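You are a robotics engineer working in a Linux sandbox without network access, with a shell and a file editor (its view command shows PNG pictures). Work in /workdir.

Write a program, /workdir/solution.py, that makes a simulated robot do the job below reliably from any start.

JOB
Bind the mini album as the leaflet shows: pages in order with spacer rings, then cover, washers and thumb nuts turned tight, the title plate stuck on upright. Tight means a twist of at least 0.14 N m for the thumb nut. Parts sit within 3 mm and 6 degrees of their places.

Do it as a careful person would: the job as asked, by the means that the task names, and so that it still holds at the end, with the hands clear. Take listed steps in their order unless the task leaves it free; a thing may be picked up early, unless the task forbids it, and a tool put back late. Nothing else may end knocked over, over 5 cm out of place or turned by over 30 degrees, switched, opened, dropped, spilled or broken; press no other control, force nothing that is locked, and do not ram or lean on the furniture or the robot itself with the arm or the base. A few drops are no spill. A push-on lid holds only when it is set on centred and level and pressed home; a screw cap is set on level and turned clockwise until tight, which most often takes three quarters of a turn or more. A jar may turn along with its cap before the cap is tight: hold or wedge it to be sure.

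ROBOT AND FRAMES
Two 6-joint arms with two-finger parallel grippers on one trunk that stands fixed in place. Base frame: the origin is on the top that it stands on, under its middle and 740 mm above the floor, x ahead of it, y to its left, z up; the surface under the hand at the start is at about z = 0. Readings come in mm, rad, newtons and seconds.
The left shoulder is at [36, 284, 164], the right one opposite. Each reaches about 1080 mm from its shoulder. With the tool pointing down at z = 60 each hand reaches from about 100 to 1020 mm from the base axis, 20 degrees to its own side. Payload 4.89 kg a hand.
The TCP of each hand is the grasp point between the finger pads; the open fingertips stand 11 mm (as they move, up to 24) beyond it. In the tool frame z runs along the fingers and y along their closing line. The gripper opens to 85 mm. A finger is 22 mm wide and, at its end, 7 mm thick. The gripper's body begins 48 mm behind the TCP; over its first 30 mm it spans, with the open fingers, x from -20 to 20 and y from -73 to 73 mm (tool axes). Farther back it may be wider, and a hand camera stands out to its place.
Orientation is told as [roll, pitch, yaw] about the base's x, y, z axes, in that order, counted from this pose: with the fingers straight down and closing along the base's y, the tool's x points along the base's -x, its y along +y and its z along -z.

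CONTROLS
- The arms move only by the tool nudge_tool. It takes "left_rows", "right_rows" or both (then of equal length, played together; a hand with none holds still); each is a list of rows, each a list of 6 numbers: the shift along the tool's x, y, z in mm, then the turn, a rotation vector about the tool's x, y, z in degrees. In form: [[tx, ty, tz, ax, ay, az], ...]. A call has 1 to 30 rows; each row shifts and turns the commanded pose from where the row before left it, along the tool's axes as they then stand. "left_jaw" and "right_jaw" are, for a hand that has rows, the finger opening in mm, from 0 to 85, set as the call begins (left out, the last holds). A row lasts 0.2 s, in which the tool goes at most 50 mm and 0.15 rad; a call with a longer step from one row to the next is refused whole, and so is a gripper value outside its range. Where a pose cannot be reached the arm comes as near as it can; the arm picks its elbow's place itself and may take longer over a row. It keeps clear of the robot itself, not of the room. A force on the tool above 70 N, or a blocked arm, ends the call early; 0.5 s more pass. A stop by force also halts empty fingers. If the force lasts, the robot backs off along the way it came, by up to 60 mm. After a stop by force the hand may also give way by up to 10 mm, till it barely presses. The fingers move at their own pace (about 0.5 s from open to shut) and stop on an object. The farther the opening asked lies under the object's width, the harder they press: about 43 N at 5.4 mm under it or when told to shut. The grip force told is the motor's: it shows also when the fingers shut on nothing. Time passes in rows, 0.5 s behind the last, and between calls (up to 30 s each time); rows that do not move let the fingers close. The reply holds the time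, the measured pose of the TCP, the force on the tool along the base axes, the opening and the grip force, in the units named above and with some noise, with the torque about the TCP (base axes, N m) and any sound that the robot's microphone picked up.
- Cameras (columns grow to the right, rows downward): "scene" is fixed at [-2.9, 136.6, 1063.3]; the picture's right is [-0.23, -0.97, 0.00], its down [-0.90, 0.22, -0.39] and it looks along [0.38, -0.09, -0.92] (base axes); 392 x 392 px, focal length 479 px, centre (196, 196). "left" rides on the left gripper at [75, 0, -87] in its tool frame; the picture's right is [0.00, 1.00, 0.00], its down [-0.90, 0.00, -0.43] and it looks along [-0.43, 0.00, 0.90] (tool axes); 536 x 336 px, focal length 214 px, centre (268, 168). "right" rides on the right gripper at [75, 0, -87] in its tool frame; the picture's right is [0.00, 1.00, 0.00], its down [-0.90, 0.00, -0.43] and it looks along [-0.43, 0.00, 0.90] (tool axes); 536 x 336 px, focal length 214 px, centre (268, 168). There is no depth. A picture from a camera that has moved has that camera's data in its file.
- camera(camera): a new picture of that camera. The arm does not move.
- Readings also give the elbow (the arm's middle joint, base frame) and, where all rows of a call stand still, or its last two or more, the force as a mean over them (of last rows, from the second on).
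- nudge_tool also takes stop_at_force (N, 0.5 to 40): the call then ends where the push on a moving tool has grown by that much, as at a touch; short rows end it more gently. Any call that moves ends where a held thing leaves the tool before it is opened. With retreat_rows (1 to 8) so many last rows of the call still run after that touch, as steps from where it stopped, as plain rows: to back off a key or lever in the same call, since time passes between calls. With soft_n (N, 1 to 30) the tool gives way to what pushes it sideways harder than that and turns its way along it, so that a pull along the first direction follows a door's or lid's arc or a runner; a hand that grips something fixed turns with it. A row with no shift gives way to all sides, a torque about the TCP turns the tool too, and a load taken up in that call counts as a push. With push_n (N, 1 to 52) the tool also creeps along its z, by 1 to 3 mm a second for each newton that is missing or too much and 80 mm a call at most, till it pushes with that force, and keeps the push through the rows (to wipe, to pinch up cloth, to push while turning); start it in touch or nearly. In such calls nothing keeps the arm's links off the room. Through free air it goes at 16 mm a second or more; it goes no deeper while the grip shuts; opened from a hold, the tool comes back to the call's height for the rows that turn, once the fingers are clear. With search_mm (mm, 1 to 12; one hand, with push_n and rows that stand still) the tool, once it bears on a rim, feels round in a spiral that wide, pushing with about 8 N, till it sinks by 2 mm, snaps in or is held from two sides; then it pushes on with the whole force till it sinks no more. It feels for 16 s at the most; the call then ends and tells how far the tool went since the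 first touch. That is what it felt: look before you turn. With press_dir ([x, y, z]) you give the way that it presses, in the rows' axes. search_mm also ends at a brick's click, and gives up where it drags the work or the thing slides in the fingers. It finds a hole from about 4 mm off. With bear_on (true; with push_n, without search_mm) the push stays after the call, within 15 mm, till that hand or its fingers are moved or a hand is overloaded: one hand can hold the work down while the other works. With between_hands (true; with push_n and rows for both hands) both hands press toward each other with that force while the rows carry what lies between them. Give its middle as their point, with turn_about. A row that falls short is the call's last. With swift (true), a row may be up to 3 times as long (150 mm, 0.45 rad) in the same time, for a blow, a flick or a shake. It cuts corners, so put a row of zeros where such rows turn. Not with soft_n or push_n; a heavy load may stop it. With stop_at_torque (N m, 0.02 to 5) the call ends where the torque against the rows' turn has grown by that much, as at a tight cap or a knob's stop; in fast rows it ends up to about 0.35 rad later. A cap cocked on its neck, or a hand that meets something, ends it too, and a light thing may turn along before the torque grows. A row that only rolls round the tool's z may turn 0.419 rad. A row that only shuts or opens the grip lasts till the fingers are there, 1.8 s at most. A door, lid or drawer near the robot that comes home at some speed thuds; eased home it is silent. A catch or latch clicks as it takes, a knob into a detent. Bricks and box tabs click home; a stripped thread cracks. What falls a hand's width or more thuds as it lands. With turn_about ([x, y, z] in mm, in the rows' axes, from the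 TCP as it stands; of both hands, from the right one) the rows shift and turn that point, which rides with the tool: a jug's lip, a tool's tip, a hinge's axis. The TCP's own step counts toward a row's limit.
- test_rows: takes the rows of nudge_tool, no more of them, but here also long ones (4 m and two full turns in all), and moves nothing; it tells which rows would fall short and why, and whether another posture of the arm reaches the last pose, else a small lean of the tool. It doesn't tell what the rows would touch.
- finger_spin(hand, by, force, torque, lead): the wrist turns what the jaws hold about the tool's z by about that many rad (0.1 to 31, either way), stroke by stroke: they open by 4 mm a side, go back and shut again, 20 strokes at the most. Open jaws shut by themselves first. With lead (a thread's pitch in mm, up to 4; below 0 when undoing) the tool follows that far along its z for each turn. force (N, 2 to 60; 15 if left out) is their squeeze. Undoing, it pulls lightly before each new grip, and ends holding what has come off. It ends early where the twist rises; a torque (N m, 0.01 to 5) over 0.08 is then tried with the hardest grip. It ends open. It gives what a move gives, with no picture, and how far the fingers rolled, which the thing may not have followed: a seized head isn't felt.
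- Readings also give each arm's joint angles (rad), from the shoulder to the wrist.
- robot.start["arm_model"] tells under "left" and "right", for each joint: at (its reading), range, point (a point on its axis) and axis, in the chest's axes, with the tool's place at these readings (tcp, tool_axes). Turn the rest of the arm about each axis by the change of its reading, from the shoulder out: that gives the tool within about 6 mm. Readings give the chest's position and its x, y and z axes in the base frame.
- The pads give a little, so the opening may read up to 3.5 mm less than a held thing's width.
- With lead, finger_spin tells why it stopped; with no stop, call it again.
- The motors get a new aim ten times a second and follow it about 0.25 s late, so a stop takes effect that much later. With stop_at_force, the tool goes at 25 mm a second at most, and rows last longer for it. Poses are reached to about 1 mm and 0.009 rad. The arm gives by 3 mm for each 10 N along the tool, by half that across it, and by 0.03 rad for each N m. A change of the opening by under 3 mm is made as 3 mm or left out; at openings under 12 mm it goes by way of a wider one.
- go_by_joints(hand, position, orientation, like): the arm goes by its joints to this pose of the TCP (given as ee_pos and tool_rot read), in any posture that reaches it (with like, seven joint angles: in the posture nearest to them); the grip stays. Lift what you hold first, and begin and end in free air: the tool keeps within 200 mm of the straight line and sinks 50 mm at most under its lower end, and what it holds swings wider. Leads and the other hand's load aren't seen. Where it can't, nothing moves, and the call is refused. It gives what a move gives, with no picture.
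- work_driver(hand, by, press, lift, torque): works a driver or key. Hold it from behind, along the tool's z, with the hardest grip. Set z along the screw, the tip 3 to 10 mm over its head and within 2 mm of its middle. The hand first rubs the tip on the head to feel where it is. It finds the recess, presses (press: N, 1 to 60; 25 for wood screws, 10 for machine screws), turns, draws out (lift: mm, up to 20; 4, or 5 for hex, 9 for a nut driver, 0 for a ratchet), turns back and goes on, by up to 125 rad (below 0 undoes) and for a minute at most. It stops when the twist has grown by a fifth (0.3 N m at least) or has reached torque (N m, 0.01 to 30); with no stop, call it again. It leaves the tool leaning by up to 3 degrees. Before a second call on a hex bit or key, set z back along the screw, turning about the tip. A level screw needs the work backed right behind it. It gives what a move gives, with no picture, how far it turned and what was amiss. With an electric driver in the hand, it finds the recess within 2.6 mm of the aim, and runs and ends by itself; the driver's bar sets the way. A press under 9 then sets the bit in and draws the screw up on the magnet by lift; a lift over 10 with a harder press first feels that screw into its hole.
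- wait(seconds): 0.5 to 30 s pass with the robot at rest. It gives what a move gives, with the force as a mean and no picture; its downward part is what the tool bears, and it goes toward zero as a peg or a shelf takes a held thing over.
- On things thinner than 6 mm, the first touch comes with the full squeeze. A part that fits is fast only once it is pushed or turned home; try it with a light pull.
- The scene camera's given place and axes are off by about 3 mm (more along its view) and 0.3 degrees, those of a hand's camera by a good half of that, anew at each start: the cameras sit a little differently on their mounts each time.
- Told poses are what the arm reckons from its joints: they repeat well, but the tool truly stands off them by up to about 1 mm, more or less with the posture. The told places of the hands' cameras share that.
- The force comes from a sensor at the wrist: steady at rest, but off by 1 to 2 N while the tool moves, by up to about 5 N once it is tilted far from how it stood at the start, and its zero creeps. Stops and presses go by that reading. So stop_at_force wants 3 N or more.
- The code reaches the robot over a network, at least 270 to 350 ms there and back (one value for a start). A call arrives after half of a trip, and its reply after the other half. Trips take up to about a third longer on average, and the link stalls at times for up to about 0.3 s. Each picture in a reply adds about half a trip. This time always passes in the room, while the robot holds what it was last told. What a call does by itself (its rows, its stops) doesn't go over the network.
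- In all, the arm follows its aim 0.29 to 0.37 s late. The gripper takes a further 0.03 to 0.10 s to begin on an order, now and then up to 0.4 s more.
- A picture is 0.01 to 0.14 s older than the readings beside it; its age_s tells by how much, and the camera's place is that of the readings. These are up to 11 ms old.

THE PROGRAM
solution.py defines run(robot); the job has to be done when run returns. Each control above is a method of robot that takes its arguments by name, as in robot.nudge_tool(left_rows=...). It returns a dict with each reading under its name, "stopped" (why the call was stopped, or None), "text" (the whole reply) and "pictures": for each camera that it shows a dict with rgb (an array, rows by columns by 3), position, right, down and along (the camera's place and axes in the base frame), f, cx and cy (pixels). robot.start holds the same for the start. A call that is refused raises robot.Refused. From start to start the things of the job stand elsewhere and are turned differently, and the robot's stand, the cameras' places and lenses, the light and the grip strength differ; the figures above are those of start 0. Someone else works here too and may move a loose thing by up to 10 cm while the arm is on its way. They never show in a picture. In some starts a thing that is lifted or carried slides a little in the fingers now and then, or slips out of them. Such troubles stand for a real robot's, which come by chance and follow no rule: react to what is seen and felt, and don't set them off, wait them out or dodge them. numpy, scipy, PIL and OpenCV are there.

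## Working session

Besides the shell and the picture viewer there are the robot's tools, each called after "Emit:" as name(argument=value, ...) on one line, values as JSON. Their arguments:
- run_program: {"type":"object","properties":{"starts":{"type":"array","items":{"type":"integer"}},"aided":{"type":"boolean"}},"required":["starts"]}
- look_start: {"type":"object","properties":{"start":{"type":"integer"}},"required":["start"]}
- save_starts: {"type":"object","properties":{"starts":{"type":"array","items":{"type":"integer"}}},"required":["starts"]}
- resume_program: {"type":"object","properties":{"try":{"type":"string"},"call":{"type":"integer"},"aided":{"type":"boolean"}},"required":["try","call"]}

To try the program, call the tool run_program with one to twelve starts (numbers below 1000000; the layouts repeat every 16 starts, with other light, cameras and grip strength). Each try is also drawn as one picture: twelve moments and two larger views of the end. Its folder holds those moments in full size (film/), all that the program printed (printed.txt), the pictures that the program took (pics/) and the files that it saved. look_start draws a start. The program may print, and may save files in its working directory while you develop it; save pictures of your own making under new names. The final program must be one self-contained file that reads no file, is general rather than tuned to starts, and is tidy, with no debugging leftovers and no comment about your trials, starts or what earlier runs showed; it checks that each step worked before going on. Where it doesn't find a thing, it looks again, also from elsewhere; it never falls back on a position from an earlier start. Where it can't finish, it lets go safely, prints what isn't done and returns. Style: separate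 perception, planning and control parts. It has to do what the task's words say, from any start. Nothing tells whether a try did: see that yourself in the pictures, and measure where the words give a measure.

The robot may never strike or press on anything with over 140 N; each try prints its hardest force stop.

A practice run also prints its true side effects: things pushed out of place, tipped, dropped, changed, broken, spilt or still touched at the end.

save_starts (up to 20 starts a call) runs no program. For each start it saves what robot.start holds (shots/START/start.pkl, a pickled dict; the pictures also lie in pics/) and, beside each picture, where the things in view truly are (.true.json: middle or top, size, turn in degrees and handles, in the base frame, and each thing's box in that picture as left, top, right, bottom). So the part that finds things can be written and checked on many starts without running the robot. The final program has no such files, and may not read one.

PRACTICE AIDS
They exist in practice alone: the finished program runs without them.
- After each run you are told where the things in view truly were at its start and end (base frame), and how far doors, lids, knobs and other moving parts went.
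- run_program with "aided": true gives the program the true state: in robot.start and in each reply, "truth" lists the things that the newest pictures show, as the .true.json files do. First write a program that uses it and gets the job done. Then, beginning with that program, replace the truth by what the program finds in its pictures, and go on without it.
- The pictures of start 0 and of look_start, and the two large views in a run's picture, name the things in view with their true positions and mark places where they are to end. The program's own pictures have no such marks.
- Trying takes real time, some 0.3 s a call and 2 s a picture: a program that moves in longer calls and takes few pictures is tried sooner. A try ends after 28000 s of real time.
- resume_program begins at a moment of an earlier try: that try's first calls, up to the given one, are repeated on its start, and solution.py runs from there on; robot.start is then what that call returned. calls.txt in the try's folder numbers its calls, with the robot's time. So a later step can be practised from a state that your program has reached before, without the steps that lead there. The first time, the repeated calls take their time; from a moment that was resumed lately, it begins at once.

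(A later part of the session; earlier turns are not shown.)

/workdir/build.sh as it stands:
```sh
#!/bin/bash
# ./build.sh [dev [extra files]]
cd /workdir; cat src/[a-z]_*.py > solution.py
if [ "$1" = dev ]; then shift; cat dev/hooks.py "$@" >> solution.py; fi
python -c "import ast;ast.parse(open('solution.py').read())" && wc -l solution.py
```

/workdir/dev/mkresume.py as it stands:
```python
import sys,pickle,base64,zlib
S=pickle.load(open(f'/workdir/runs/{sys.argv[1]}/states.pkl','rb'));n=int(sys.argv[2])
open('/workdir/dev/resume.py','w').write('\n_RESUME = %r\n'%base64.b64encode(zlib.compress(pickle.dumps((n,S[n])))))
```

Emit:
run_program(starts=[72,73,74,75,76,77,78,79,80,81,82,83])

```text
start 72: the program ran to its end; ended at 1612 s after 779 calls; force stops 0; side effects: none; picture: runs/087_start72/film.png
truly, at the start (base frame, mm): album page middle [320.0, -170.0, 21.0], turned -90.0 degrees; album page middle [215.0, 340.0, 21.0], turned -90.0 degrees; spacer ring middle [436.0, -1.0, 12.0], turned 177.0 degrees; album page middle [420.0, 340.0, 21.0], turned -90.0 degrees; spacer ring middle [344.0, 185.0, 12.0], turned -93.0 degrees; album page middle [215.0, -170.0, 21.0], turned -90.0 degrees; spacer ring middle [392.0, 88.0, 12.0], turned -16.0 degrees; album front cover middle [421.0, -170.0, 18.0], turned -90.0 degrees; title plate middle [320.0, 340.0, 19.0], turned -90.0 degrees; flower washer middle [410.0, 210.0, 18.0], turned -90.0 degrees; flower washer middle [410.0, -40.0, 18.0], turned -90.0 degrees; thumb nut middle [389.0, 249.0, 14.0], turned -90.0 degrees; album leaflet middle [566.0, 85.0, 133.0], turned -90.0 degrees; album back cover middle [320.0, 85.0, 40.0], turned -90.0 degrees; cotton napkin middle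 [304.0, -388.0, 23.0], its own corners [[310.0, -398.0, 1.0], [264.0, -485.0, 1.0], [329.0, -414.0, 1.0], [351.0, -266.0, 1.0]], 21% lying open; album project board middle [305.0, 85.0, 8.0], turned -90.0 degrees
truly, at the end (base frame, mm): album page middle [320.0, 86.0, 17.0], turned -91.0 degrees; album page middle [320.0, 86.0, 28.0], turned -91.0 degrees; album page middle [320.0, 86.0, 39.0], turned -91.0 degrees; album page middle [320.0, 86.0, 50.0], turned -91.0 degrees; album front cover middle [321.0, 86.0, 57.0], turned -91.0 degrees; title plate middle [313.0, 86.0, 62.0], turned -91.0 degrees; flower washer middle [341.0, 127.0, 60.0], turned -92.0 degrees; flower washer middle [339.0, 43.0, 60.0], turned -92.0 degrees; thumb nut middle [341.0, 127.0, 68.0], turned 158.0 degrees; thumb nut middle [340.0, 43.0, 68.0], turned 167.0 degrees; album back cover middle [321.0, 86.0, 40.0], turned -91.0 degrees; album project board middle [305.0, 85.0, 8.0], turned -90.0 degrees; album leaflet middle [566.0, 85.0, 133.0], turned -90.0 degrees
bound: orange page at 12 mm
bound: spacer ring on the left post at 15 mm
bound: spacer ring on the right post at 15 mm
bound: green page at 23 mm
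bound: spacer ring on the left post at 26 mm
bound: spacer ring on the right post at 26 mm
bound: yellow page at 34 mm
bound: spacer ring on the left post at 36 mm
bound: spacer ring on the right post at 36 mm
bound: purple page at 44 mm
spacer ring on the left post at 47 mm: it has to be laid down and taken anew
bound: spacer ring on the left post at 47 mm
spacer ring on the right post at 47 mm: it isn't where it was seen
bound: spacer ring on the right post at 47 mm
bound: cover at 55 mm
bound: washer on the left post at 59 mm
bound: washer on the right post at 59 mm
bound: thumb nut on the left post at 62 mm
bound: thumb nut on the right post at 62 mm
bound: title plate at 59 mm
The album is bound.

start 73: the program ran to its end; ended at 1618 s after 777 calls; force stops 0; side effects: none; picture: runs/087_start73/film.png
truly, at the start (base frame, mm): album page middle [320.0, -220.0, 21.0], turned -90.0 degrees; album page middle [215.0, 290.0, 21.0], turned -90.0 degrees; album page middle [420.0, 290.0, 21.0], turned -90.0 degrees; album page middle [215.0, -220.0, 21.0], turned -90.0 degrees; spacer ring middle [523.0, 330.0, 4.0], turned -119.0 degrees; album front cover middle [421.0, -220.0, 18.0], turned -90.0 degrees; title plate middle [320.0, 290.0, 19.0], turned -90.0 degrees; flower washer middle [410.0, 160.0, 18.0], turned -90.0 degrees; flower washer middle [410.0, -90.0, 18.0], turned -90.0 degrees; thumb nut middle [420.0, 95.0, 14.0], turned -90.0 degrees; thumb nut middle [500.0, -223.0, 6.0], turned -163.0 degrees; album leaflet middle [566.0, 35.0, 133.0], turned -90.0 degrees; album back cover middle [320.0, 35.0, 40.0], turned -90.0 degrees; album project board middle [305.0, 35.0, 8.0], turned -90.0 degrees
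truly, at the end (base frame, mm): album page middle [319.0, 36.0, 17.0], turned -90.0 degrees; album page middle [320.0, 36.0, 28.0], turned -90.0 degrees; album page middle [319.0, 36.0, 39.0], turned -90.0 degrees; album front cover middle [320.0, 35.0, 57.0], turned -90.0 degrees; title plate middle [311.0, 36.0, 62.0], turned -91.0 degrees; flower washer middle [339.0, 77.0, 60.0], turned -91.0 degrees; flower washer middle [339.0, -7.0, 60.0], turned -90.0 degrees; thumb nut middle [339.0, 78.0, 68.0], turned 158.0 degrees; thumb nut middle [339.0, -6.0, 68.0], turned 45.0 degrees; album back cover middle [320.0, 36.0, 40.0], turned -90.0 degrees; album project board middle [305.0, 35.0, 8.0], turned -90.0 degrees; album leaflet middle [566.0, 35.0, 133.0], turned -90.0 degrees
bound: orange page at 12 mm
bound: spacer ring on the left post at 15 mm
spacer ring on the right post at 15 mm: it isn't where it was seen
bound: spacer ring on the right post at 15 mm
bound: green page at 23 mm
bound: spacer ring on the left post at 26 mm
bound: spacer ring on the right post at 26 mm
bound: yellow page at 34 mm
bound: spacer ring on the left post at 36 mm
bound: spacer ring on the right post at 36 mm
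bound: purple page at 44 mm
bound: spacer ring on the left post at 47 mm
spacer ring on the right post at 47 mm: it has to be laid down and taken anew
bound: spacer ring on the right post at 47 mm
bound: cover at 55 mm
bound: washer on the left post at 59 mm
bound: washer on the right post at 59 mm
bound: thumb nut on the left post at 62 mm
thumb nut on the right post at 62 mm: it has to be laid down and taken anew
bound: thumb nut on the right post at 62 mm
bound: title plate at 59 mm
The album is bound.

start 74: the program ran to its end; ended at 1465 s after 760 calls; force stops 0; side effects: none; picture: runs/087_start74/film.png
truly, at the start (base frame, mm): album page middle [370.0, -170.0, 21.0], turned -90.0 degrees; spacer ring middle [175.0, -15.0, 4.0], turned -7.0 degrees; spacer ring middle [200.0, 131.0, 12.0], turned 75.0 degrees; album page middle [265.0, 340.0, 21.0], turned -90.0 degrees; spacer ring middle [390.0, -80.0, 12.0], turned 72.0 degrees; spacer ring middle [274.0, 31.0, 12.0], turned -16.0 degrees; album page middle [470.0, 340.0, 21.0], turned -90.0 degrees; spacer ring middle [368.0, 262.0, 12.0], turned -67.0 degrees; album page middle [265.0, -170.0, 21.0], turned -90.0 degrees; spacer ring middle [210.0, 79.0, 12.0], turned 86.0 degrees; spacer ring middle [233.0, 119.0, 12.0], turned 168.0 degrees; album front cover middle [471.0, -170.0, 18.0], turned -90.0 degrees; title plate middle [370.0, 340.0, 19.0], turned -90.0 degrees; flower washer middle [460.0, 210.0, 18.0], turned -90.0 degrees; flower washer middle [460.0, -40.0, 18.0], turned -90.0 degrees; thumb nut middle [470.0, 145.0, 14.0], turned -90.0 degrees
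truly, at the end (base frame, mm): album page middle [370.0, 85.0, 17.0], turned -90.0 degrees; album page middle [370.0, 85.0, 28.0], turned -90.0 degrees; album page middle [370.0, 85.0, 39.0], turned -90.0 degrees; album page middle [370.0, 85.0, 50.0], turned -90.0 degrees; album front cover middle [370.0, 85.0, 57.0], turned -91.0 degrees; title plate middle [361.0, 86.0, 62.0], turned -90.0 degrees; flower washer middle [389.0, 43.0, 60.0], turned -91.0 degrees; flower washer middle [390.0, 127.0, 60.0], turned -91.0 degrees; thumb nut middle [390.0, 127.0, 68.0], turned 163.0 degrees; thumb nut middle [389.0, 43.0, 68.0], turned 27.0 degrees; album back cover middle [370.0, 85.0, 40.0], turned -90.0 degrees; album project board middle [355.0, 85.0, 8.0], turned -90.0 degrees; album leaflet middle [616.0, 85.0, 133.0], turned -90.0 degrees
bound: orange page at 12 mm
bound: spacer ring on the left post at 15 mm
bound: spacer ring on the right post at 15 mm
bound: green page at 23 mm
bound: spacer ring on the left post at 26 mm
bound: spacer ring on the right post at 26 mm
bound: yellow page at 34 mm
bound: spacer ring on the left post at 36 mm
bound: spacer ring on the right post at 36 mm
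bound: purple page at 44 mm
spacer ring on the left post at 47 mm: it has shifted in the fingers
bound: spacer ring on the left post at 47 mm
bound: spacer ring on the right post at 47 mm
bound: cover at 55 mm
bound: washer on the left post at 59 mm
bound: washer on the right post at 59 mm
bound: thumb nut on the left post at 62 mm
bound: thumb nut on the right post at 62 mm
bound: title plate at 59 mm
The album is bound.

start 75: the program ran to its end; ended at 1964 s after 1308 calls; force stops 0; side effects: none; picture: runs/087_start75/film.png
truly, at the start (base frame, mm): album page middle [320.0, -220.0, 21.0], turned -90.0 degrees; spacer ring middle [146.0, 193.0, 12.0], turned -17.0 degrees; spacer ring middle [317.0, -62.0, 12.0], turned -75.0 degrees; album page middle [215.0, 290.0, 21.0], turned -90.0 degrees; spacer ring middle [236.0, 192.0, 12.0], turned 95.0 degrees; spacer ring middle [337.0, -108.0, 12.0], turned -15.0 degrees; album page middle [420.0, 290.0, 21.0], turned -90.0 degrees; spacer ring middle [298.0, 202.0, 12.0], turned -96.0 degrees; spacer ring middle [492.0, -221.0, 4.0], turned -17.0 degrees; album page middle [215.0, -220.0, 21.0], turned -90.0 degrees; spacer ring middle [153.0, -57.0, 12.0], turned 118.0 degrees; spacer ring middle [346.0, 124.0, 12.0], turned 26.0 degrees; album front cover middle [421.0, -220.0, 18.0], turned -90.0 degrees; title plate middle [320.0, 290.0, 19.0], turned -90.0 degrees; flower washer middle [410.0, 160.0, 18.0], turned -90.0 degrees; flower washer middle [410.0, -90.0, 18.0], turned -90.0 degrees
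truly, at the end (base frame, mm): album page middle [320.0, 35.0, 17.0], turned -90.0 degrees; album page middle [320.0, 34.0, 28.0], turned -90.0 degrees; album page middle [320.0, 34.0, 39.0], turned -90.0 degrees; album page middle [320.0, 34.0, 50.0], turned -90.0 degrees; album front cover middle [321.0, 34.0, 57.0], turned -90.0 degrees; title plate middle [320.0, 290.0, 19.0], turned -90.0 degrees; flower washer middle [340.0, -8.0, 60.0], turned -88.0 degrees; flower washer middle [340.0, 76.0, 60.0], turned -91.0 degrees; thumb nut middle [360.0, 43.0, 14.0], turned 20.0 degrees; thumb nut middle [340.0, 76.0, 68.0], turned -54.0 degrees; album back cover middle [321.0, 34.0, 40.0], turned -90.0 degrees; album project board middle [305.0, 35.0, 8.0], turned -90.0 degrees; album leaflet middle [566.0, 35.0, 133.0], turned -90.0 degrees
bound: orange page at 12 mm
bound: spacer ring on the left post at 15 mm
bound: spacer ring on the right post at 15 mm
bound: green page at 23 mm
bound: spacer ring on the left post at 26 mm
bound: spacer ring on the right post at 26 mm
bound: yellow page at 34 mm
spacer ring on the left post at 36 mm: it isn't where it was seen
bound: spacer ring on the left post at 36 mm
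bound: spacer ring on the right post at 36 mm
bound: purple page at 44 mm
spacer ring on the left post at 47 mm: it has to be laid down and taken anew
spacer ring on the left post at 47 mm: the left arm stopped: stopped in row 5 (left hand): the held thing left the tool; the commanded pose is now the measured one
spacer ring on the left post at 47 mm: it has to be laid down and taken anew
bound: spacer ring on the left post at 47 mm
spacer ring on the right post at 47 mm: it has to be laid down and taken anew
bound: spacer ring on the right post at 47 mm
bound: cover at 55 mm
bound: washer on the left post at 59 mm
bound: washer on the right post at 59 mm
thumb nut on the left post at 62 mm: the left arm stopped: stopped in row 5 (left hand): the held thing left the tool; the commanded pose is now the measured one
bound: thumb nut on the left post at 62 mm
thumb nut on the right post at 62 mm: neither hand could get at it
thumb nut on the right post at 62 mm: neither hand could get at it
thumb nut on the right post at 62 mm: neither hand could get at it
thumb nut on the right post at 62 mm: neither hand could get at it
thumb nut on the right post at 62 mm: neither hand could get at it
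thumb nut on the right post at 62 mm: neither hand could get at it
thumb nut on the right post at 62 mm: neither hand could get at it
thumb nut on the right post at 62 mm: neither hand could get at it
thumb nut on the right post at 62 mm: neither hand could get at it
Stopped: the thumb nut on the right post at 62 mm couldn't be bound
Not done: thumb nut on the right post at 62 mm; title plate at 59 mm

start 76: the program ran to its end; ended at 1424 s after 673 calls; force stops 0; side effects: none; picture: runs/087_start76/film.png
truly, at the start (base frame, mm): album page middle [320.0, -170.0, 21.0], turned -90.0 degrees; spacer ring middle [395.0, 20.0, 12.0], turned -35.0 degrees; spacer ring middle [281.0, -43.0, 12.0], turned 116.0 degrees; album page middle [215.0, 340.0, 21.0], turned -90.0 degrees; spacer ring middle [298.0, 289.0, 12.0], turned 45.0 degrees; spacer ring middle [253.0, -79.0, 12.0], turned 57.0 degrees; album page middle [420.0, 340.0, 21.0], turned -90.0 degrees; spacer ring middle [184.0, 80.0, 12.0], turned 98.0 degrees; spacer ring middle [311.0, 180.0, 12.0], turned 166.0 degrees; album page middle [215.0, -170.0, 21.0], turned -90.0 degrees; spacer ring middle [231.0, 49.0, 12.0], turned -127.0 degrees; spacer ring middle [149.0, 177.0, 12.0], turned -132.0 degrees; album front cover middle [421.0, -170.0, 18.0], turned -90.0 degrees; title plate middle [320.0, 340.0, 19.0], turned -90.0 degrees; flower washer middle [410.0, 210.0, 18.0], turned -90.0 degrees; flower washer middle [410.0, -40.0, 18.0], turned -90.0 degrees
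truly, at the end (base frame, mm): album page middle [320.0, 86.0, 17.0], turned -90.0 degrees; album page middle [320.0, 86.0, 28.0], turned -90.0 degrees; album page middle [320.0, 86.0, 39.0], turned -90.0 degrees; album page middle [320.0, 86.0, 50.0], turned -91.0 degrees; album front cover middle [320.0, 86.0, 57.0], turned -91.0 degrees; title plate middle [312.0, 85.0, 62.0], turned -91.0 degrees; flower washer middle [340.0, 43.0, 60.0], turned -91.0 degrees; flower washer middle [340.0, 127.0, 60.0], turned -92.0 degrees; thumb nut middle [340.0, 127.0, 68.0], turned 163.0 degrees; thumb nut middle [339.0, 43.0, 68.0], turned 8.0 degrees; album back cover middle [320.0, 85.0, 40.0], turned -90.0 degrees; album project board middle [305.0, 85.0, 8.0], turned -90.0 degrees; album leaflet middle [566.0, 85.0, 133.0], turned -90.0 degrees
bound: orange page at 12 mm
bound: spacer ring on the left post at 15 mm
spacer ring on the right post at 15 mm: the fingers didn't close on it
bound: spacer ring on the right post at 15 mm
bound: green page at 23 mm
bound: spacer ring on the left post at 26 mm
bound: spacer ring on the right post at 26 mm
bound: yellow page at 34 mm
bound: spacer ring on the left post at 36 mm
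bound: spacer ring on the right post at 36 mm
bound: purple page at 44 mm
bound: spacer ring on the left post at 47 mm
bound: spacer ring on the right post at 47 mm
bound: cover at 55 mm
bound: washer on the left post at 59 mm
bound: washer on the right post at 59 mm
bound: thumb nut on the left post at 62 mm
bound: thumb nut on the right post at 62 mm
bound: title plate at 59 mm
The album is bound.

start 77: the program ran to its end; ended at 1914 s after 935 calls; force stops 0; side effects: none; picture: runs/087_start77/film.png
truly, at the start (base frame, mm): album page middle [370.0, -270.0, 21.0], turned -90.0 degrees; spacer ring middle [257.0, 153.0, 12.0], turned 63.0 degrees; spacer ring middle [101.0, 77.0, 4.0], turned -30.0 degrees; album page middle [265.0, 240.0, 21.0], turned -90.0 degrees; spacer ring middle [205.0, 198.0, 12.0], turned -176.0 degrees; spacer ring middle [139.0, 52.0, 4.0], turned 50.0 degrees; album page middle [470.0, 240.0, 21.0], turned -90.0 degrees; spacer ring middle [322.0, 308.0, 12.0], turned -13.0 degrees; spacer ring middle [354.0, -139.0, 12.0], turned 28.0 degrees; album page middle [265.0, -270.0, 21.0], turned -90.0 degrees; spacer ring middle [352.0, 88.0, 12.0], turned 78.0 degrees; spacer ring middle [390.0, -140.0, 12.0], turned 11.0 degrees; album front cover middle [471.0, -270.0, 18.0], turned -90.0 degrees; title plate middle [370.0, 240.0, 19.0], turned -90.0 degrees; flower washer middle [460.0, 110.0, 18.0], turned -90.0 degrees; flower washer middle [460.0, -140.0, 18.0], turned -90.0 degrees
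truly, at the end (base frame, mm): album page middle [369.0, -14.0, 17.0], turned -90.0 degrees; album page middle [370.0, -14.0, 28.0], turned -90.0 degrees; album page middle [370.0, -14.0, 39.0], turned -91.0 degrees; album front cover middle [370.0, -14.0, 57.0], turned -91.0 degrees; title plate middle [362.0, -13.0, 62.0], turned -91.0 degrees; flower washer middle [390.0, 27.0, 60.0], turned -92.0 degrees; flower washer middle [389.0, -56.0, 60.0], turned -91.0 degrees; thumb nut middle [390.0, 28.0, 68.0], turned -46.0 degrees; thumb nut middle [389.0, -56.0, 68.0], turned 136.0 degrees; album back cover middle [370.0, -14.0, 40.0], turned -91.0 degrees; album project board middle [355.0, -15.0, 8.0], turned -90.0 degrees; album leaflet middle [616.0, -15.0, 133.0], turned -90.0 degrees
bound: orange page at 12 mm
bound: spacer ring on the left post at 15 mm
bound: spacer ring on the right post at 15 mm
bound: green page at 23 mm
bound: spacer ring on the left post at 26 mm
bound: spacer ring on the right post at 26 mm
bound: yellow page at 34 mm
bound: spacer ring on the left post at 36 mm
bound: spacer ring on the right post at 36 mm
bound: purple page at 44 mm
bound: spacer ring on the left post at 47 mm
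bound: spacer ring on the right post at 47 mm
bound: cover at 55 mm
bound: washer on the left post at 59 mm
bound: washer on the right post at 59 mm
bound: thumb nut on the left post at 62 mm
thumb nut on the right post at 62 mm: it has to be laid down and taken anew
bound: thumb nut on the right post at 62 mm
title plate at 59 mm: it has shifted in the fingers
Trying again, as it wasn't felt under the fingertip
title plate at 59 mm: it has shifted in the fingers
Trying again, as it wasn't felt under the fingertip
title plate at 59 mm: neither hand could get at it
bound: title plate at 59 mm
The album is bound.

start 78: the program ran to its end; ended at 1706 s after 839 calls; force stops 0; side effects: none; picture: runs/087_start78/film.png
truly, at the start (base frame, mm): album page middle [320.0, -170.0, 21.0], turned -90.0 degrees; spacer ring middle [262.0, 176.0, 12.0], turned -121.0 degrees; album page middle [215.0, 340.0, 21.0], turned -90.0 degrees; spacer ring middle [301.0, -13.0, 12.0], turned -23.0 degrees; album page middle [420.0, 340.0, 21.0], turned -90.0 degrees; spacer ring middle [258.0, 11.0, 12.0], turned -109.0 degrees; album page middle [215.0, -170.0, 21.0], turned -90.0 degrees; spacer ring middle [207.0, 86.0, 12.0], turned 122.0 degrees; spacer ring middle [526.0, -171.0, 4.0], turned -147.0 degrees; album front cover middle [421.0, -170.0, 18.0], turned -90.0 degrees; title plate middle [320.0, 340.0, 19.0], turned -90.0 degrees; flower washer middle [410.0, 210.0, 18.0], turned -90.0 degrees; flower washer middle [410.0, -40.0, 18.0], turned -90.0 degrees; thumb nut middle [371.0, 187.0, 14.0], turned -19.0 degrees; thumb nut middle [280.0, 264.0, 14.0], turned 84.0 degrees; album leaflet middle [566.0, 85.0, 133.0], turned -90.0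 degrees
truly, at the end (base frame, mm): album page middle [320.0, 86.0, 17.0], turned -90.0 degrees; album page middle [319.0, 86.0, 28.0], turned -91.0 degrees; album page middle [319.0, 86.0, 39.0], turned -91.0 degrees; album page middle [320.0, 86.0, 50.0], turned -91.0 degrees; album front cover middle [320.0, 86.0, 57.0], turned -91.0 degrees; title plate middle [312.0, 86.0, 62.0], turned -90.0 degrees; flower washer middle [340.0, 128.0, 60.0], turned -91.0 degrees; flower washer middle [339.0, 44.0, 60.0], turned -91.0 degrees; thumb nut middle [340.0, 127.0, 68.0], turned -153.0 degrees; thumb nut middle [339.0, 43.0, 68.0], turned -2.0 degrees; album back cover middle [320.0, 85.0, 40.0], turned -90.0 degrees; album project board middle [305.0, 85.0, 8.0], turned -90.0 degrees; album leaflet middle [566.0, 85.0, 133.0], turned -90.0 degrees
bound: orange page at 12 mm
spacer ring on the left post at 15 mm: it isn't where it was seen
bound: spacer ring on the left post at 15 mm
bound: spacer ring on the right post at 15 mm
bound: green page at 23 mm
bound: spacer ring on the left post at 26 mm
bound: spacer ring on the right post at 26 mm
bound: yellow page at 34 mm
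bound: spacer ring on the left post at 36 mm
bound: spacer ring on the right post at 36 mm
bound: purple page at 44 mm
spacer ring on the left post at 47 mm: it has to be laid down and taken anew
bound: spacer ring on the left post at 47 mm
spacer ring on the right post at 47 mm: it has to be laid down and taken anew
bound: spacer ring on the right post at 47 mm
bound: cover at 55 mm
bound: washer on the left post at 59 mm
bound: washer on the right post at 59 mm
bound: thumb nut on the left post at 62 mm
bound: thumb nut on the right post at 62 mm
bound: title plate at 59 mm
The album is bound.

start 79: the program ran to its end; ended at 1848 s after 958 calls; force stops 0; side effects: none; picture: runs/087_start79/film.png
truly, at the start (base frame, mm): album page middle [370.0, -170.0, 21.0], turned -90.0 degrees; spacer ring middle [342.0, -32.0, 12.0], turned -31.0 degrees; spacer ring middle [319.0, 331.0, 12.0], turned -145.0 degrees; album page middle [265.0, 340.0, 21.0], turned -90.0 degrees; spacer ring middle [376.0, 173.0, 12.0], turned -121.0 degrees; spacer ring middle [352.0, 238.0, 12.0], turned -140.0 degrees; album page middle [470.0, 340.0, 21.0], turned -90.0 degrees; spacer ring middle [209.0, 210.0, 12.0], turned 51.0 degrees; spacer ring middle [185.0, 276.0, 8.0], turned -161.0 degrees; album page middle [265.0, -170.0, 21.0], turned -90.0 degrees; spacer ring middle [117.0, 181.0, 4.0], turned -28.0 degrees; spacer ring middle [144.0, 7.0, 4.0], turned -129.0 degrees; album front cover middle [471.0, -170.0, 18.0], turned -90.0 degrees; title plate middle [370.0, 340.0, 19.0], turned -90.0 degrees; flower washer middle [460.0, 210.0, 18.0], turned -90.0 degrees; flower washer middle [460.0, -40.0, 18.0], turned -90.0 degrees
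truly, at the end (base frame, mm): album page middle [370.0, 85.0, 17.0], turned -91.0 degrees; album page middle [370.0, 86.0, 28.0], turned -91.0 degrees; album page middle [370.0, 86.0, 39.0], turned -91.0 degrees; album front cover middle [370.0, 86.0, 57.0], turned -91.0 degrees; title plate middle [362.0, 86.0, 62.0], turned -91.0 degrees; flower washer middle [390.0, 128.0, 60.0], turned -93.0 degrees; flower washer middle [389.0, 44.0, 60.0], turned -91.0 degrees; thumb nut middle [390.0, 127.0, 68.0], turned 68.0 degrees; thumb nut middle [389.0, 43.0, 68.0], turned 76.0 degrees; album back cover middle [370.0, 85.0, 40.0], turned -91.0 degrees; album project board middle [355.0, 85.0, 8.0], turned -90.0 degrees; album leaflet middle [616.0, 85.0, 133.0], turned -90.0 degrees
bound: orange page at 12 mm
bound: spacer ring on the left post at 15 mm
bound: spacer ring on the right post at 15 mm
bound: green page at 23 mm
bound: spacer ring on the left post at 26 mm
bound: spacer ring on the right post at 26 mm
bound: yellow page at 34 mm
bound: spacer ring on the left post at 36 mm
bound: spacer ring on the right post at 36 mm
bound: purple page at 44 mm
spacer ring on the left post at 47 mm: it has to be laid down and taken anew
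bound: spacer ring on the left post at 47 mm
spacer ring on the right post at 47 mm: it has to be laid down and taken anew
bound: spacer ring on the right post at 47 mm
bound: cover at 55 mm
bound: washer on the left post at 59 mm
bound: washer on the right post at 59 mm
bound: thumb nut on the left post at 62 mm
thumb nut on the right post at 62 mm: it has to be laid down and taken anew
thumb nut on the right post at 62 mm: it has shifted in the fingers
thumb nut on the right post at 62 mm: the left arm stopped: stopped in row 15 (left hand): the held thing left the tool; the commanded pose is now the measured one
thumb nut on the right post at 62 mm: neither hand could get at it
bound: thumb nut on the right post at 62 mm
bound: title plate at 59 mm
The album is bound.

start 80: the program ran to its end; ended at 1448 s after 665 calls; force stops 0; side effects: none; picture: runs/087_start80/film.png
truly, at the start (base frame, mm): album page middle [370.0, -170.0, 21.0], turned -90.0 degrees; spacer ring middle [471.0, 23.0, 12.0], turned -134.0 degrees; spacer ring middle [281.0, 208.0, 12.0], turned 68.0 degrees; album page middle [265.0, 340.0, 21.0], turned -90.0 degrees; spacer ring middle [175.0, -5.0, 4.0], turned -117.0 degrees; spacer ring middle [135.0, 12.0, 4.0], turned -107.0 degrees; album page middle [470.0, 340.0, 21.0], turned -90.0 degrees; spacer ring middle [388.0, 233.0, 12.0], turned 178.0 degrees; spacer ring middle [340.0, -26.0, 12.0], turned -156.0 degrees; album page middle [265.0, -170.0, 21.0], turned -90.0 degrees; spacer ring middle [575.0, 354.0, 4.0], turned -108.0 degrees; spacer ring middle [200.0, -140.0, 12.0], turned -157.0 degrees; album front cover middle [471.0, -170.0, 18.0], turned -90.0 degrees; title plate middle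 [370.0, 340.0, 19.0], turned -90.0 degrees; flower washer middle [460.0, 210.0, 18.0], turned -90.0 degrees; flower washer middle [460.0, -40.0, 18.0], turned -90.0 degrees
truly, at the end (base frame, mm): album page middle [370.0, 85.0, 17.0], turned -90.0 degrees; album page middle [370.0, 85.0, 28.0], turned -90.0 degrees; album page middle [370.0, 85.0, 39.0], turned -91.0 degrees; album front cover middle [370.0, 85.0, 57.0], turned -91.0 degrees; title plate middle [362.0, 87.0, 62.0], turned -91.0 degrees; flower washer middle [390.0, 43.0, 60.0], turned -91.0 degrees; flower washer middle [390.0, 127.0, 60.0], turned -91.0 degrees; thumb nut middle [390.0, 127.0, 68.0], turned 146.0 degrees; thumb nut middle [389.0, 43.0, 68.0], turned 170.0 degrees; album back cover middle [370.0, 85.0, 40.0], turned -90.0 degrees; album project board middle [355.0, 85.0, 8.0], turned -90.0 degrees; album leaflet middle [616.0, 85.0, 133.0], turned -90.0 degrees
bound: orange page at 12 mm
bound: spacer ring on the left post at 15 mm
spacer ring on the right post at 15 mm: it isn't where it was seen
bound: spacer ring on the right post at 15 mm
bound: green page at 23 mm
bound: spacer ring on the left post at 26 mm
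bound: spacer ring on the right post at 26 mm
bound: yellow page at 34 mm
bound: spacer ring on the left post at 36 mm
bound: spacer ring on the right post at 36 mm
bound: purple page at 44 mm
bound: spacer ring on the left post at 47 mm
bound: spacer ring on the right post at 47 mm
bound: cover at 55 mm
bound: washer on the left post at 59 mm
bound: washer on the right post at 59 mm
bound: thumb nut on the left post at 62 mm
bound: thumb nut on the right post at 62 mm
bound: title plate at 59 mm
The album is bound.

start 81: the program ran to its end; ended at 1388 s after 638 calls; force stops 0; side effects: none; picture: runs/087_start81/film.png
truly, at the start (base frame, mm): album page middle [370.0, -170.0, 21.0], turned -90.0 degrees; spacer ring middle [554.0, 414.0, 4.0], turned -50.0 degrees; spacer ring middle [362.0, 205.0, 12.0], turned 9.0 degrees; album page middle [265.0, 340.0, 21.0], turned -90.0 degrees; spacer ring middle [265.0, 83.0, 12.0], turned 166.0 degrees; spacer ring middle [194.0, -242.0, 12.0], turned -54.0 degrees; album page middle [470.0, 340.0, 21.0], turned -90.0 degrees; spacer ring middle [334.0, -73.0, 12.0], turned -128.0 degrees; spacer ring middle [158.0, -25.0, 4.0], turned -15.0 degrees; album page middle [265.0, -170.0, 21.0], turned -90.0 degrees; spacer ring middle [116.0, 177.0, 4.0], turned 142.0 degrees; spacer ring middle [401.0, -25.0, 12.0], turned 82.0 degrees; album front cover middle [471.0, -170.0, 18.0], turned -90.0 degrees; title plate middle [370.0, 340.0, 19.0], turned -90.0 degrees; flower washer middle [460.0, 210.0, 18.0], turned -90.0 degrees; flower washer middle [460.0, -40.0, 18.0], turned -90.0 degrees
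truly, at the end (base frame, mm): album page middle [370.0, 86.0, 17.0], turned -90.0 degrees; album page middle [370.0, 86.0, 28.0], turned -90.0 degrees; album page middle [369.0, 85.0, 39.0], turned -90.0 degrees; album front cover middle [370.0, 86.0, 57.0], turned -91.0 degrees; title plate middle [363.0, 86.0, 62.0], turned -91.0 degrees; flower washer middle [389.0, 43.0, 60.0], turned -91.0 degrees; flower washer middle [390.0, 127.0, 60.0], turned -91.0 degrees; thumb nut middle [389.0, 43.0, 68.0], turned 44.0 degrees; thumb nut middle [390.0, 127.0, 68.0], turned -23.0 degrees; album back cover middle [370.0, 85.0, 40.0], turned -90.0 degrees; album project board middle [355.0, 85.0, 8.0], turned -90.0 degrees; album leaflet middle [616.0, 85.0, 133.0], turned -90.0 degrees
bound: orange page at 12 mm
bound: spacer ring on the left post at 15 mm
bound: spacer ring on the right post at 15 mm
bound: green page at 23 mm
bound: spacer ring on the left post at 26 mm
bound: spacer ring on the right post at 26 mm
bound: yellow page at 34 mm
bound: spacer ring on the left post at 36 mm
bound: spacer ring on the right post at 36 mm
bound: purple page at 44 mm
bound: spacer ring on the left post at 47 mm
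bound: spacer ring on the right post at 47 mm
bound: cover at 55 mm
bound: washer on the left post at 59 mm
bound: washer on the right post at 59 mm
bound: thumb nut on the left post at 62 mm
bound: thumb nut on the right post at 62 mm
bound: title plate at 59 mm
The album is bound.

start 82: the program ran to its end; ended at 1454 s after 779 calls; force stops 0; side effects: none; picture: runs/087_start82/film.png
truly, at the start (base frame, mm): album page middle [320.0, -170.0, 21.0], turned -90.0 degrees; album page middle [215.0, 340.0, 21.0], turned -90.0 degrees; album page middle [420.0, 340.0, 21.0], turned -90.0 degrees; spacer ring middle [360.0, -8.0, 12.0], turned 126.0 degrees; album page middle [215.0, -170.0, 21.0], turned -90.0 degrees; album front cover middle [421.0, -170.0, 18.0], turned -90.0 degrees; title plate middle [320.0, 340.0, 19.0], turned -90.0 degrees; flower washer middle [410.0, 210.0, 18.0], turned -90.0 degrees; flower washer middle [410.0, -40.0, 18.0], turned -90.0 degrees; thumb nut middle [393.0, 248.0, 14.0], turned -95.0 degrees; thumb nut middle [397.0, 123.0, 14.0], turned -84.0 degrees; album leaflet middle [566.0, 85.0, 133.0], turned -90.0 degrees; album back cover middle [320.0, 85.0, 40.0], turned -90.0 degrees; purple t-shirt middle [283.0, 579.0, 32.0], its own corners (two of the hem, then the upper outer ends) [[204.0, 575.0, 1.0], [276.0, 583.0, 1.0], [332.0, 481.0, 1.0], [228.0, 656.0, 1.0]], the middle of its top edge [367.0, 557.0, 5.0], 20% lying open; album project board middle [305.0, 85.0, 8.0], turned -90.0 degrees
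truly, at the end (base frame, mm): album page middle [320.0, 86.0, 17.0], turned -90.0 degrees; album page middle [320.0, 86.0, 28.0], turned -91.0 degrees; album page middle [320.0, 86.0, 39.0], turned -91.0 degrees; album page middle [320.0, 86.0, 50.0], turned -91.0 degrees; album front cover middle [321.0, 86.0, 57.0], turned -91.0 degrees; title plate middle [312.0, 85.0, 62.0], turned -91.0 degrees; flower washer middle [340.0, 44.0, 60.0], turned -93.0 degrees; flower washer middle [341.0, 128.0, 60.0], turned -91.0 degrees; thumb nut middle [340.0, 43.0, 68.0], turned 145.0 degrees; thumb nut middle [341.0, 127.0, 68.0], turned 156.0 degrees; album back cover middle [321.0, 86.0, 40.0], turned -91.0 degrees; album project board middle [305.0, 85.0, 8.0], turned -90.0 degrees; album leaflet middle [566.0, 85.0, 133.0], turned -90.0 degrees
bound: orange page at 12 mm
bound: spacer ring on the left post at 15 mm
spacer ring on the right post at 15 mm: it isn't where it was seen
bound: spacer ring on the right post at 15 mm
green page at 23 mm: it has left the fingers
bound: green page at 23 mm
bound: spacer ring on the left post at 26 mm
bound: spacer ring on the right post at 26 mm
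bound: yellow page at 34 mm
bound: spacer ring on the left post at 36 mm
bound: spacer ring on the right post at 36 mm
bound: purple page at 44 mm
bound: spacer ring on the left post at 47 mm
spacer ring on the right post at 47 mm: it has to be laid down and taken anew
bound: spacer ring on the right post at 47 mm
bound: cover at 55 mm
bound: washer on the left post at 59 mm
bound: washer on the right post at 59 mm
bound: thumb nut on the left post at 62 mm
bound: thumb nut on the right post at 62 mm
bound: title plate at 59 mm
The album is bound.

start 83: the program ran to its end; ended at 1469 s after 632 calls; force stops 0; side effects: none; picture: runs/087_start83/film.png
truly, at the start (base frame, mm): album page middle [320.0, -220.0, 21.0], turned -90.0 degrees; spacer ring middle [267.0, -189.0, 12.0], turned -94.0 degrees; album page middle [215.0, 290.0, 21.0], turned -90.0 degrees; spacer ring middle [112.0, 153.0, 4.0], turned -44.0 degrees; spacer ring middle [288.0, -107.0, 12.0], turned 1.0 degrees; album page middle [420.0, 290.0, 21.0], turned -90.0 degrees; album page middle [215.0, -220.0, 21.0], turned -90.0 degrees; spacer ring middle [224.0, -9.0, 12.0], turned -177.0 degrees; album front cover middle [421.0, -220.0, 18.0], turned -90.0 degrees; title plate middle [320.0, 290.0, 19.0], turned -90.0 degrees; flower washer middle [410.0, 160.0, 18.0], turned -90.0 degrees; flower washer middle [410.0, -90.0, 18.0], turned -90.0 degrees; thumb nut middle [443.0, 114.0, 14.0], turned 16.0 degrees; thumb nut middle [148.0, -112.0, 14.0], turned 99.0 degrees; album leaflet middle [566.0, 35.0, 133.0], turned -90.0 degrees; album back cover middle [320.0, 35.0, 40.0], turned -90.0 degrees
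truly, at the end (base frame, mm): album page middle [320.0, 36.0, 17.0], turned -91.0 degrees; album page middle [320.0, 36.0, 28.0], turned -91.0 degrees; album page middle [320.0, 36.0, 39.0], turned -91.0 degrees; album page middle [320.0, 36.0, 50.0], turned -91.0 degrees; album front cover middle [320.0, 36.0, 57.0], turned -91.0 degrees; title plate middle [311.0, 37.0, 62.0], turned -91.0 degrees; flower washer middle [340.0, 78.0, 60.0], turned -92.0 degrees; flower washer middle [340.0, -6.0, 60.0], turned -93.0 degrees; thumb nut middle [340.0, 78.0, 68.0], turned -87.0 degrees; thumb nut middle [339.0, -6.0, 68.0], turned 1.0 degrees; album back cover middle [320.0, 36.0, 40.0], turned -91.0 degrees; album project board middle [305.0, 36.0, 8.0], turned -90.0 degrees; album leaflet middle [566.0, 35.0, 133.0], turned -90.0 degrees
bound: orange page at 12 mm
bound: spacer ring on the left post at 15 mm
bound: spacer ring on the right post at 15 mm
bound: green page at 23 mm
bound: spacer ring on the left post at 26 mm
bound: spacer ring on the right post at 26 mm
bound: yellow page at 34 mm
bound: spacer ring on the left post at 36 mm
bound: spacer ring on the right post at 36 mm
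bound: purple page at 44 mm
bound: spacer ring on the left post at 47 mm
bound: spacer ring on the right post at 47 mm
bound: cover at 55 mm
bound: washer on the left post at 59 mm
bound: washer on the right post at 59 mm
bound: thumb nut on the left post at 62 mm
bound: thumb nut on the right post at 62 mm
bound: title plate at 59 mm
The album is bound.
```

View /workdir/runs/087_start75/film.png

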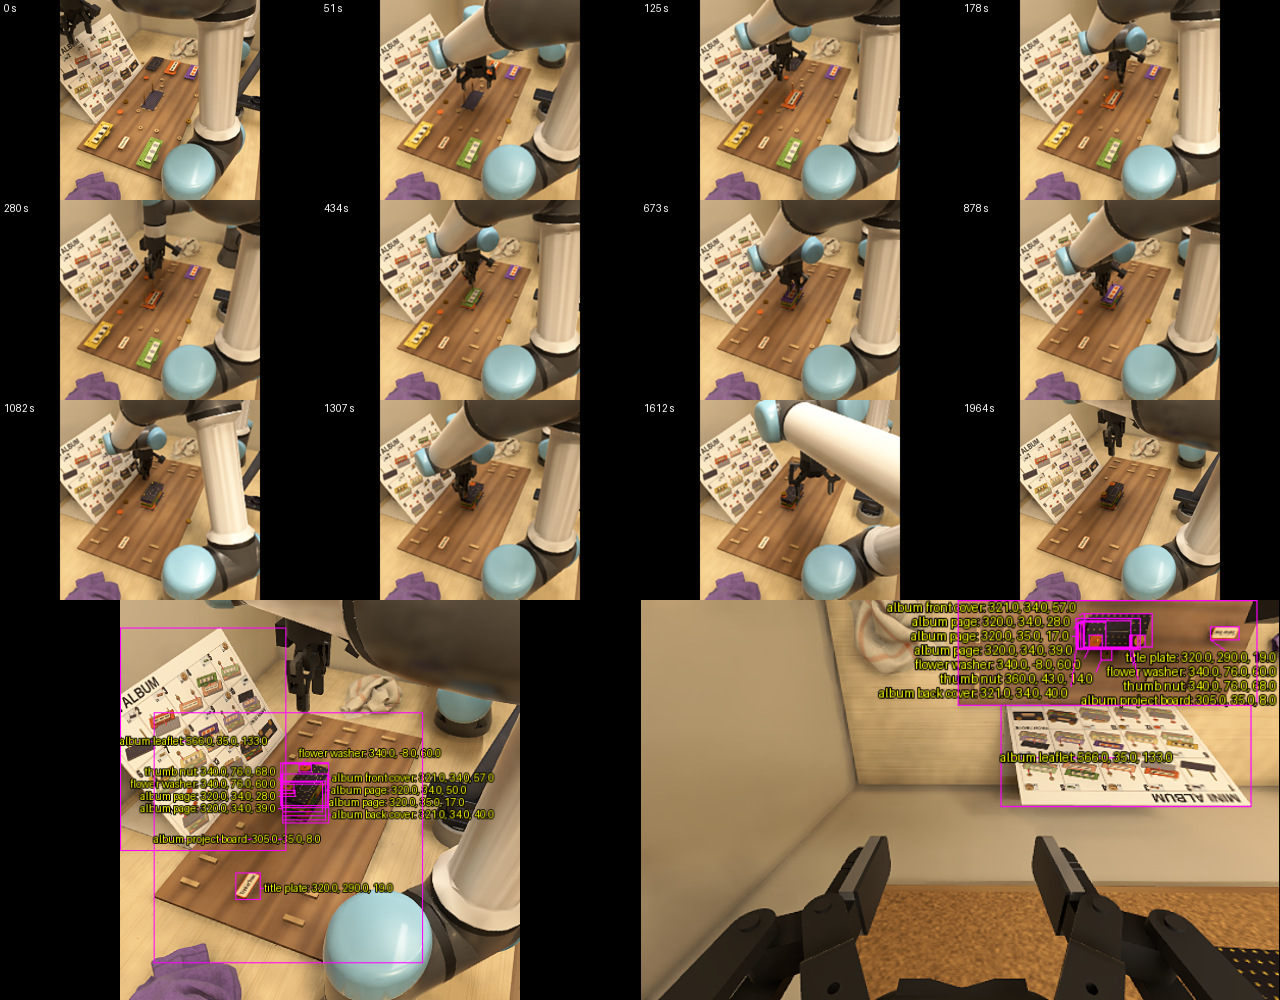

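```bash
cd /workdir && ls runs/087_start75 && ls runs/087_start75/pics | wc -l && head -c 600 runs/087_start75/calls.txt && cat dev/rs.sh dev/upset.py; ls dev
```

```text
calls.txt
film
film.png
pics
printed.txt
solution.py
620
1 1.4 s nudge_tool
2 3.6 s nudge_tool
3 6.4 s nudge_tool
4 7.7 s nudge_tool
5 8.0 s test_rows
6 10.0 s nudge_tool
7 10.3 s camera
8 10.8 s test_rows
9 12.6 s nudge_tool
10 12.9 s camera
11 13.4 s test_rows
12 15.3 s nudge_tool
13 15.6 s camera
14 16.1 s test_rows
15 18.2 s nudge_tool
16 18.5 s camera
17 19.0 s test_rows
18 22.4 s nudge_tool
19 22.6 s camera
20 23.1 s test_rows
21 25.3 s nudge_tool
22 25.6 s camera
23 26.0 s test_rows
24 28.4 s nudge_tool
25 28.7 s camera
26 29.1 s test_rows
27 32.1 s nudge_tool
28 32.4 s camera
29 32.8 s test_rows
30 37.4 s nudge_tool
31 37.7 s camera
32 38.1 #!/bin/bash
# rs.sh RUN CALL [files]
cd /workdir; python dev/mkresume.py $1 $2; shift; shift; ./build.sh dev dev/resume.py "$@"

_bind0 = Job.bind
_UPSET = True
def _bind1(j, step):
    if globals().pop('_UPSET', False):
        try:
            globals()["ATTEMPTS"] = 4
            if not j.recover(step): _bind0(j, step)
        except Mishap as m:
            LOG('first recover', m); _bind0(j, step)
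        raise Unfinished('test over: bound')
    return _bind0(j, step)
Job.bind = _bind1
def _FIX(j):
    if 'balked' not in j.layout.__dict__: j.layout.balked = []
    L = j.layout
    if 'pedestals' not in L.__dict__:
        L.pedestals = []; L.fixtures = [b for b in L.fixtures if not (b.top < 20 and b.margin == 5) or abs(abs(L.board.inv()(b.pose.p)[1]) - 255) < 35 or abs(abs(L.board.inv()(b.pose.p)[1]) - 125) < 3]
_wrap(None, 'shove', lambda r, a, s, e: LOG('   SHOVED', s.p, e.p, round(s.yaw), _state(a)))
_wrap(None, 'take', lambda r, a, g: type(g) is not Grasp and LOG('   SPECIAL', type(g).__name__, g.yaw, g.lean, g.shift))
_wrap(None, 'let_go', lambda r, a, w: LOG('   LETGO', _state(a), a.pose.R[:, 2]))
avg.pkl
ba.py
base.py
cal.pkl
cases
collect.py
crop.py
crop2.py
data.py
drop.py
ed.py
ev_survey.py
exp1.py
exp2.py
exp3.py
fixl.py
fixold.py
fwin.sh
gap.py
hooks.py
last.sh
lg.sh
lib.py
lib2.py
mis.sh
mkcases.py
mkresume.py
mont.py
near.py
p1.py
p2.py
p3.py
resume.py
rs.sh
show.py
sol_086.py
stack.py
stat.py
stress.py
sum.sh
t1.py
t10.py
t11.py
t12.py
t13.py
t14.py
t15.py
t16.py
t17.py
t18.py
t19.py
t2.py
t20.py
t21.py
t22.py
t23.py
t24.py
t25.py
t26.py
t27.py
t28.py
t29.py
t3.py
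t30.py
t31.py
t32.py
t33.py
t4.py
t5.py
t6.py
t7.py
t8.py
t9.py
upset.py
win.sh
x.py
x1.py
x2.py
x_tilt.py
```

```bash
cd /workdir && cat dev/lib2.py | head -60; cat dev/mkresume.py | head -30; sed -n '1100,1308p' runs/087_start75/calls.txt | awk '{print $4}' | uniq -c | tr '\n' ' ' | tr -s ' '; ls runs/087_start75/pics | tail -5; cat runs/087_start75/pics/$(ls runs/087_start75/pics | grep json | tail -1)
```

```text
exec(open('/workdir/dev/lib.py').read())
_h=open('/workdir/dev/hooks.py').read()
exec(_h[_h.index('def _unplain'):_h.index('_S = {}')])
def state(run,call):
    return _unplain(pickle.load(open(f'/workdir/runs/{run}/states.pkl','rb'))[call],{},None)
def S(s): return f"{s.kind.name} {s.middle} yaw {s.pose.yaw:.1f} tilt {s.pose.tilt:.1f} { {k: round(v, 2) for k, v in sorted(s.shares.items())} } seen {s.seen:.1f}"
def after(V,t):
    "views of the first search after a time"
    out=[]
    for v in V:
        if v.d['t']>t:
            if v.tag=='look_from' and (not out or v.d['t']-out[-1].d['t']<9) and len(out)<9: out.append(v)
            elif out: break
    return out
def case(f):
    c=pickle.load(open(f,'rb'));W=[]
    for d in c['views']:
        k=d['cal'];v=View(dict(d['pic'],rgb=cv2.imdecode(d['pic']['rgb'],1)),d['tool'][0],d['jaw'],Calibration(k[0],Pose(k[1],k[2]),True));v.truth=d['truth'];W.append(v)
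    return next(k for k in SHEETS if k.name==c['name']),c['truth'],W,_unplain(c['state'],{},None)
import sys,pickle,base64,zlib
S=pickle.load(open(f'/workdir/runs/{sys.argv[1]}/states.pkl','rb'));n=int(sys.argv[2])
open('/workdir/dev/resume.py','w').write('\n_RESUME = %r\n'%base64.b64encode(zlib.compress(pickle.dumps((n,S[n])))))
 1 test_rows 1 nudge_tool 1 camera 1 test_rows 1 nudge_tool 1 camera 1 test_rows 1 nudge_tool 1 camera 1 test_rows 1 nudge_tool 1 camera 1 test_rows 1 nudge_tool 1 camera 1 test_rows 1 nudge_tool 1 camera 1 test_rows 1 nudge_tool 1 camera 1 test_rows 1 nudge_tool 1 camera 1 test_rows 1 nudge_tool 1 camera 1 test_rows 1 nudge_tool 1 camera 1 test_rows 1 nudge_tool 1 camera 1 test_rows 1 nudge_tool 1 camera 1 test_rows 1 nudge_tool 1 camera 1 test_rows 1 nudge_tool 1 camera 1 test_rows 1 nudge_tool 1 camera 2 nudge_tool 1 test_rows 2 nudge_tool 1 camera 1 nudge_tool 1 camera 1 nudge_tool 1 test_rows 1 nudge_tool 1 camera 1 test_rows 1 nudge_tool 1 camera 1 test_rows 1 nudge_tool 1 camera 1 test_rows 1 nudge_tool 1 camera 1 test_rows 1 nudge_tool 1 camera 1 test_rows 1 nudge_tool 1 camera 1 test_rows 1 nudge_tool 1 camera 1 test_rows 1 nudge_tool 1 camera 1 test_rows 1 nudge_tool 1 camera 1 test_rows 1 nudge_tool 1 camera 1 test_rows 1 nudge_tool 1 camera 1 test_rows 1 nudge_tool 1 camera 1 test_rows 1 nudge_tool 1 camera 1 test_rows 1 nudge_tool 1 camera 1 test_rows 1 nudge_tool 1 camera 2 nudge_tool 1 test_rows 2 nudge_tool 1 camera 1 nudge_tool 1 camera 1 nudge_tool 1 test_rows 1 nudge_tool 1 camera 1 test_rows 1 nudge_tool 1 camera 1 test_rows 1 nudge_tool 1 camera 1 test_rows 1 nudge_tool 1 camera 1 test_rows 1 nudge_tool 1 camera 1 test_rows 1 nudge_tool 1 camera 1 test_rows 1 nudge_tool 1 camera 1 test_rows 1 nudge_tool 1 camera 1 test_rows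 1 nudge_tool 1 camera 1 test_rows 1 nudge_tool 1 camera 1 test_rows 1 nudge_tool 1 camera 1 test_rows 1 nudge_tool 1 camera 1 test_rows 1 nudge_tool 1 camera 1 test_rows 1 nudge_tool 1 camera 1 test_rows 1 nudge_tool 1 camera 2 nudge_tool 1 test_rows 2 nudge_tool 1 camera 1 nudge_tool 1 camera 1 nudge_tool 1 test_rows 1 nudge_tool 1 camera 1 test_rows 1 nudge_tool 1 camera 1 test_rows 1 nudge_tool 1 camera 1 test_rows 1 nudge_tool 1 camera 1 test_rows 1 nudge_tool 1 camera 1 test_rows 1 nudge_tool 1 camera 1 test_rows 1 nudge_tool 1 camera 1 test_rows 1 nudge_tool 1 camera 1 test_rows 1 nudge_tool 1 camera 1 test_rows 1 nudge_tool 1 camera 1 test_rows 1 nudge_tool 1 camera 1 test_rows 1 nudge_tool 1 camera 1 test_rows 1 nudge_tool 1 camera 1 test_rows 1 nudge_tool 1 camera 1 test_rows 1 nudge_tool 1 camera 2 nudge_tool 988_left.png
994_left.json
994_left.png
996_left.json
996_left.png
{"position": [293.7, 5.4, 221.9], "right": [0.0088, 1.0, 0.0006], "down": [0.9027, -0.0082, 0.4301], "along": [0.4301, -0.0032, -0.9027], "f": 214.2, "cx": 268.0, "cy": 168.0, "age_s": 0.054}
```

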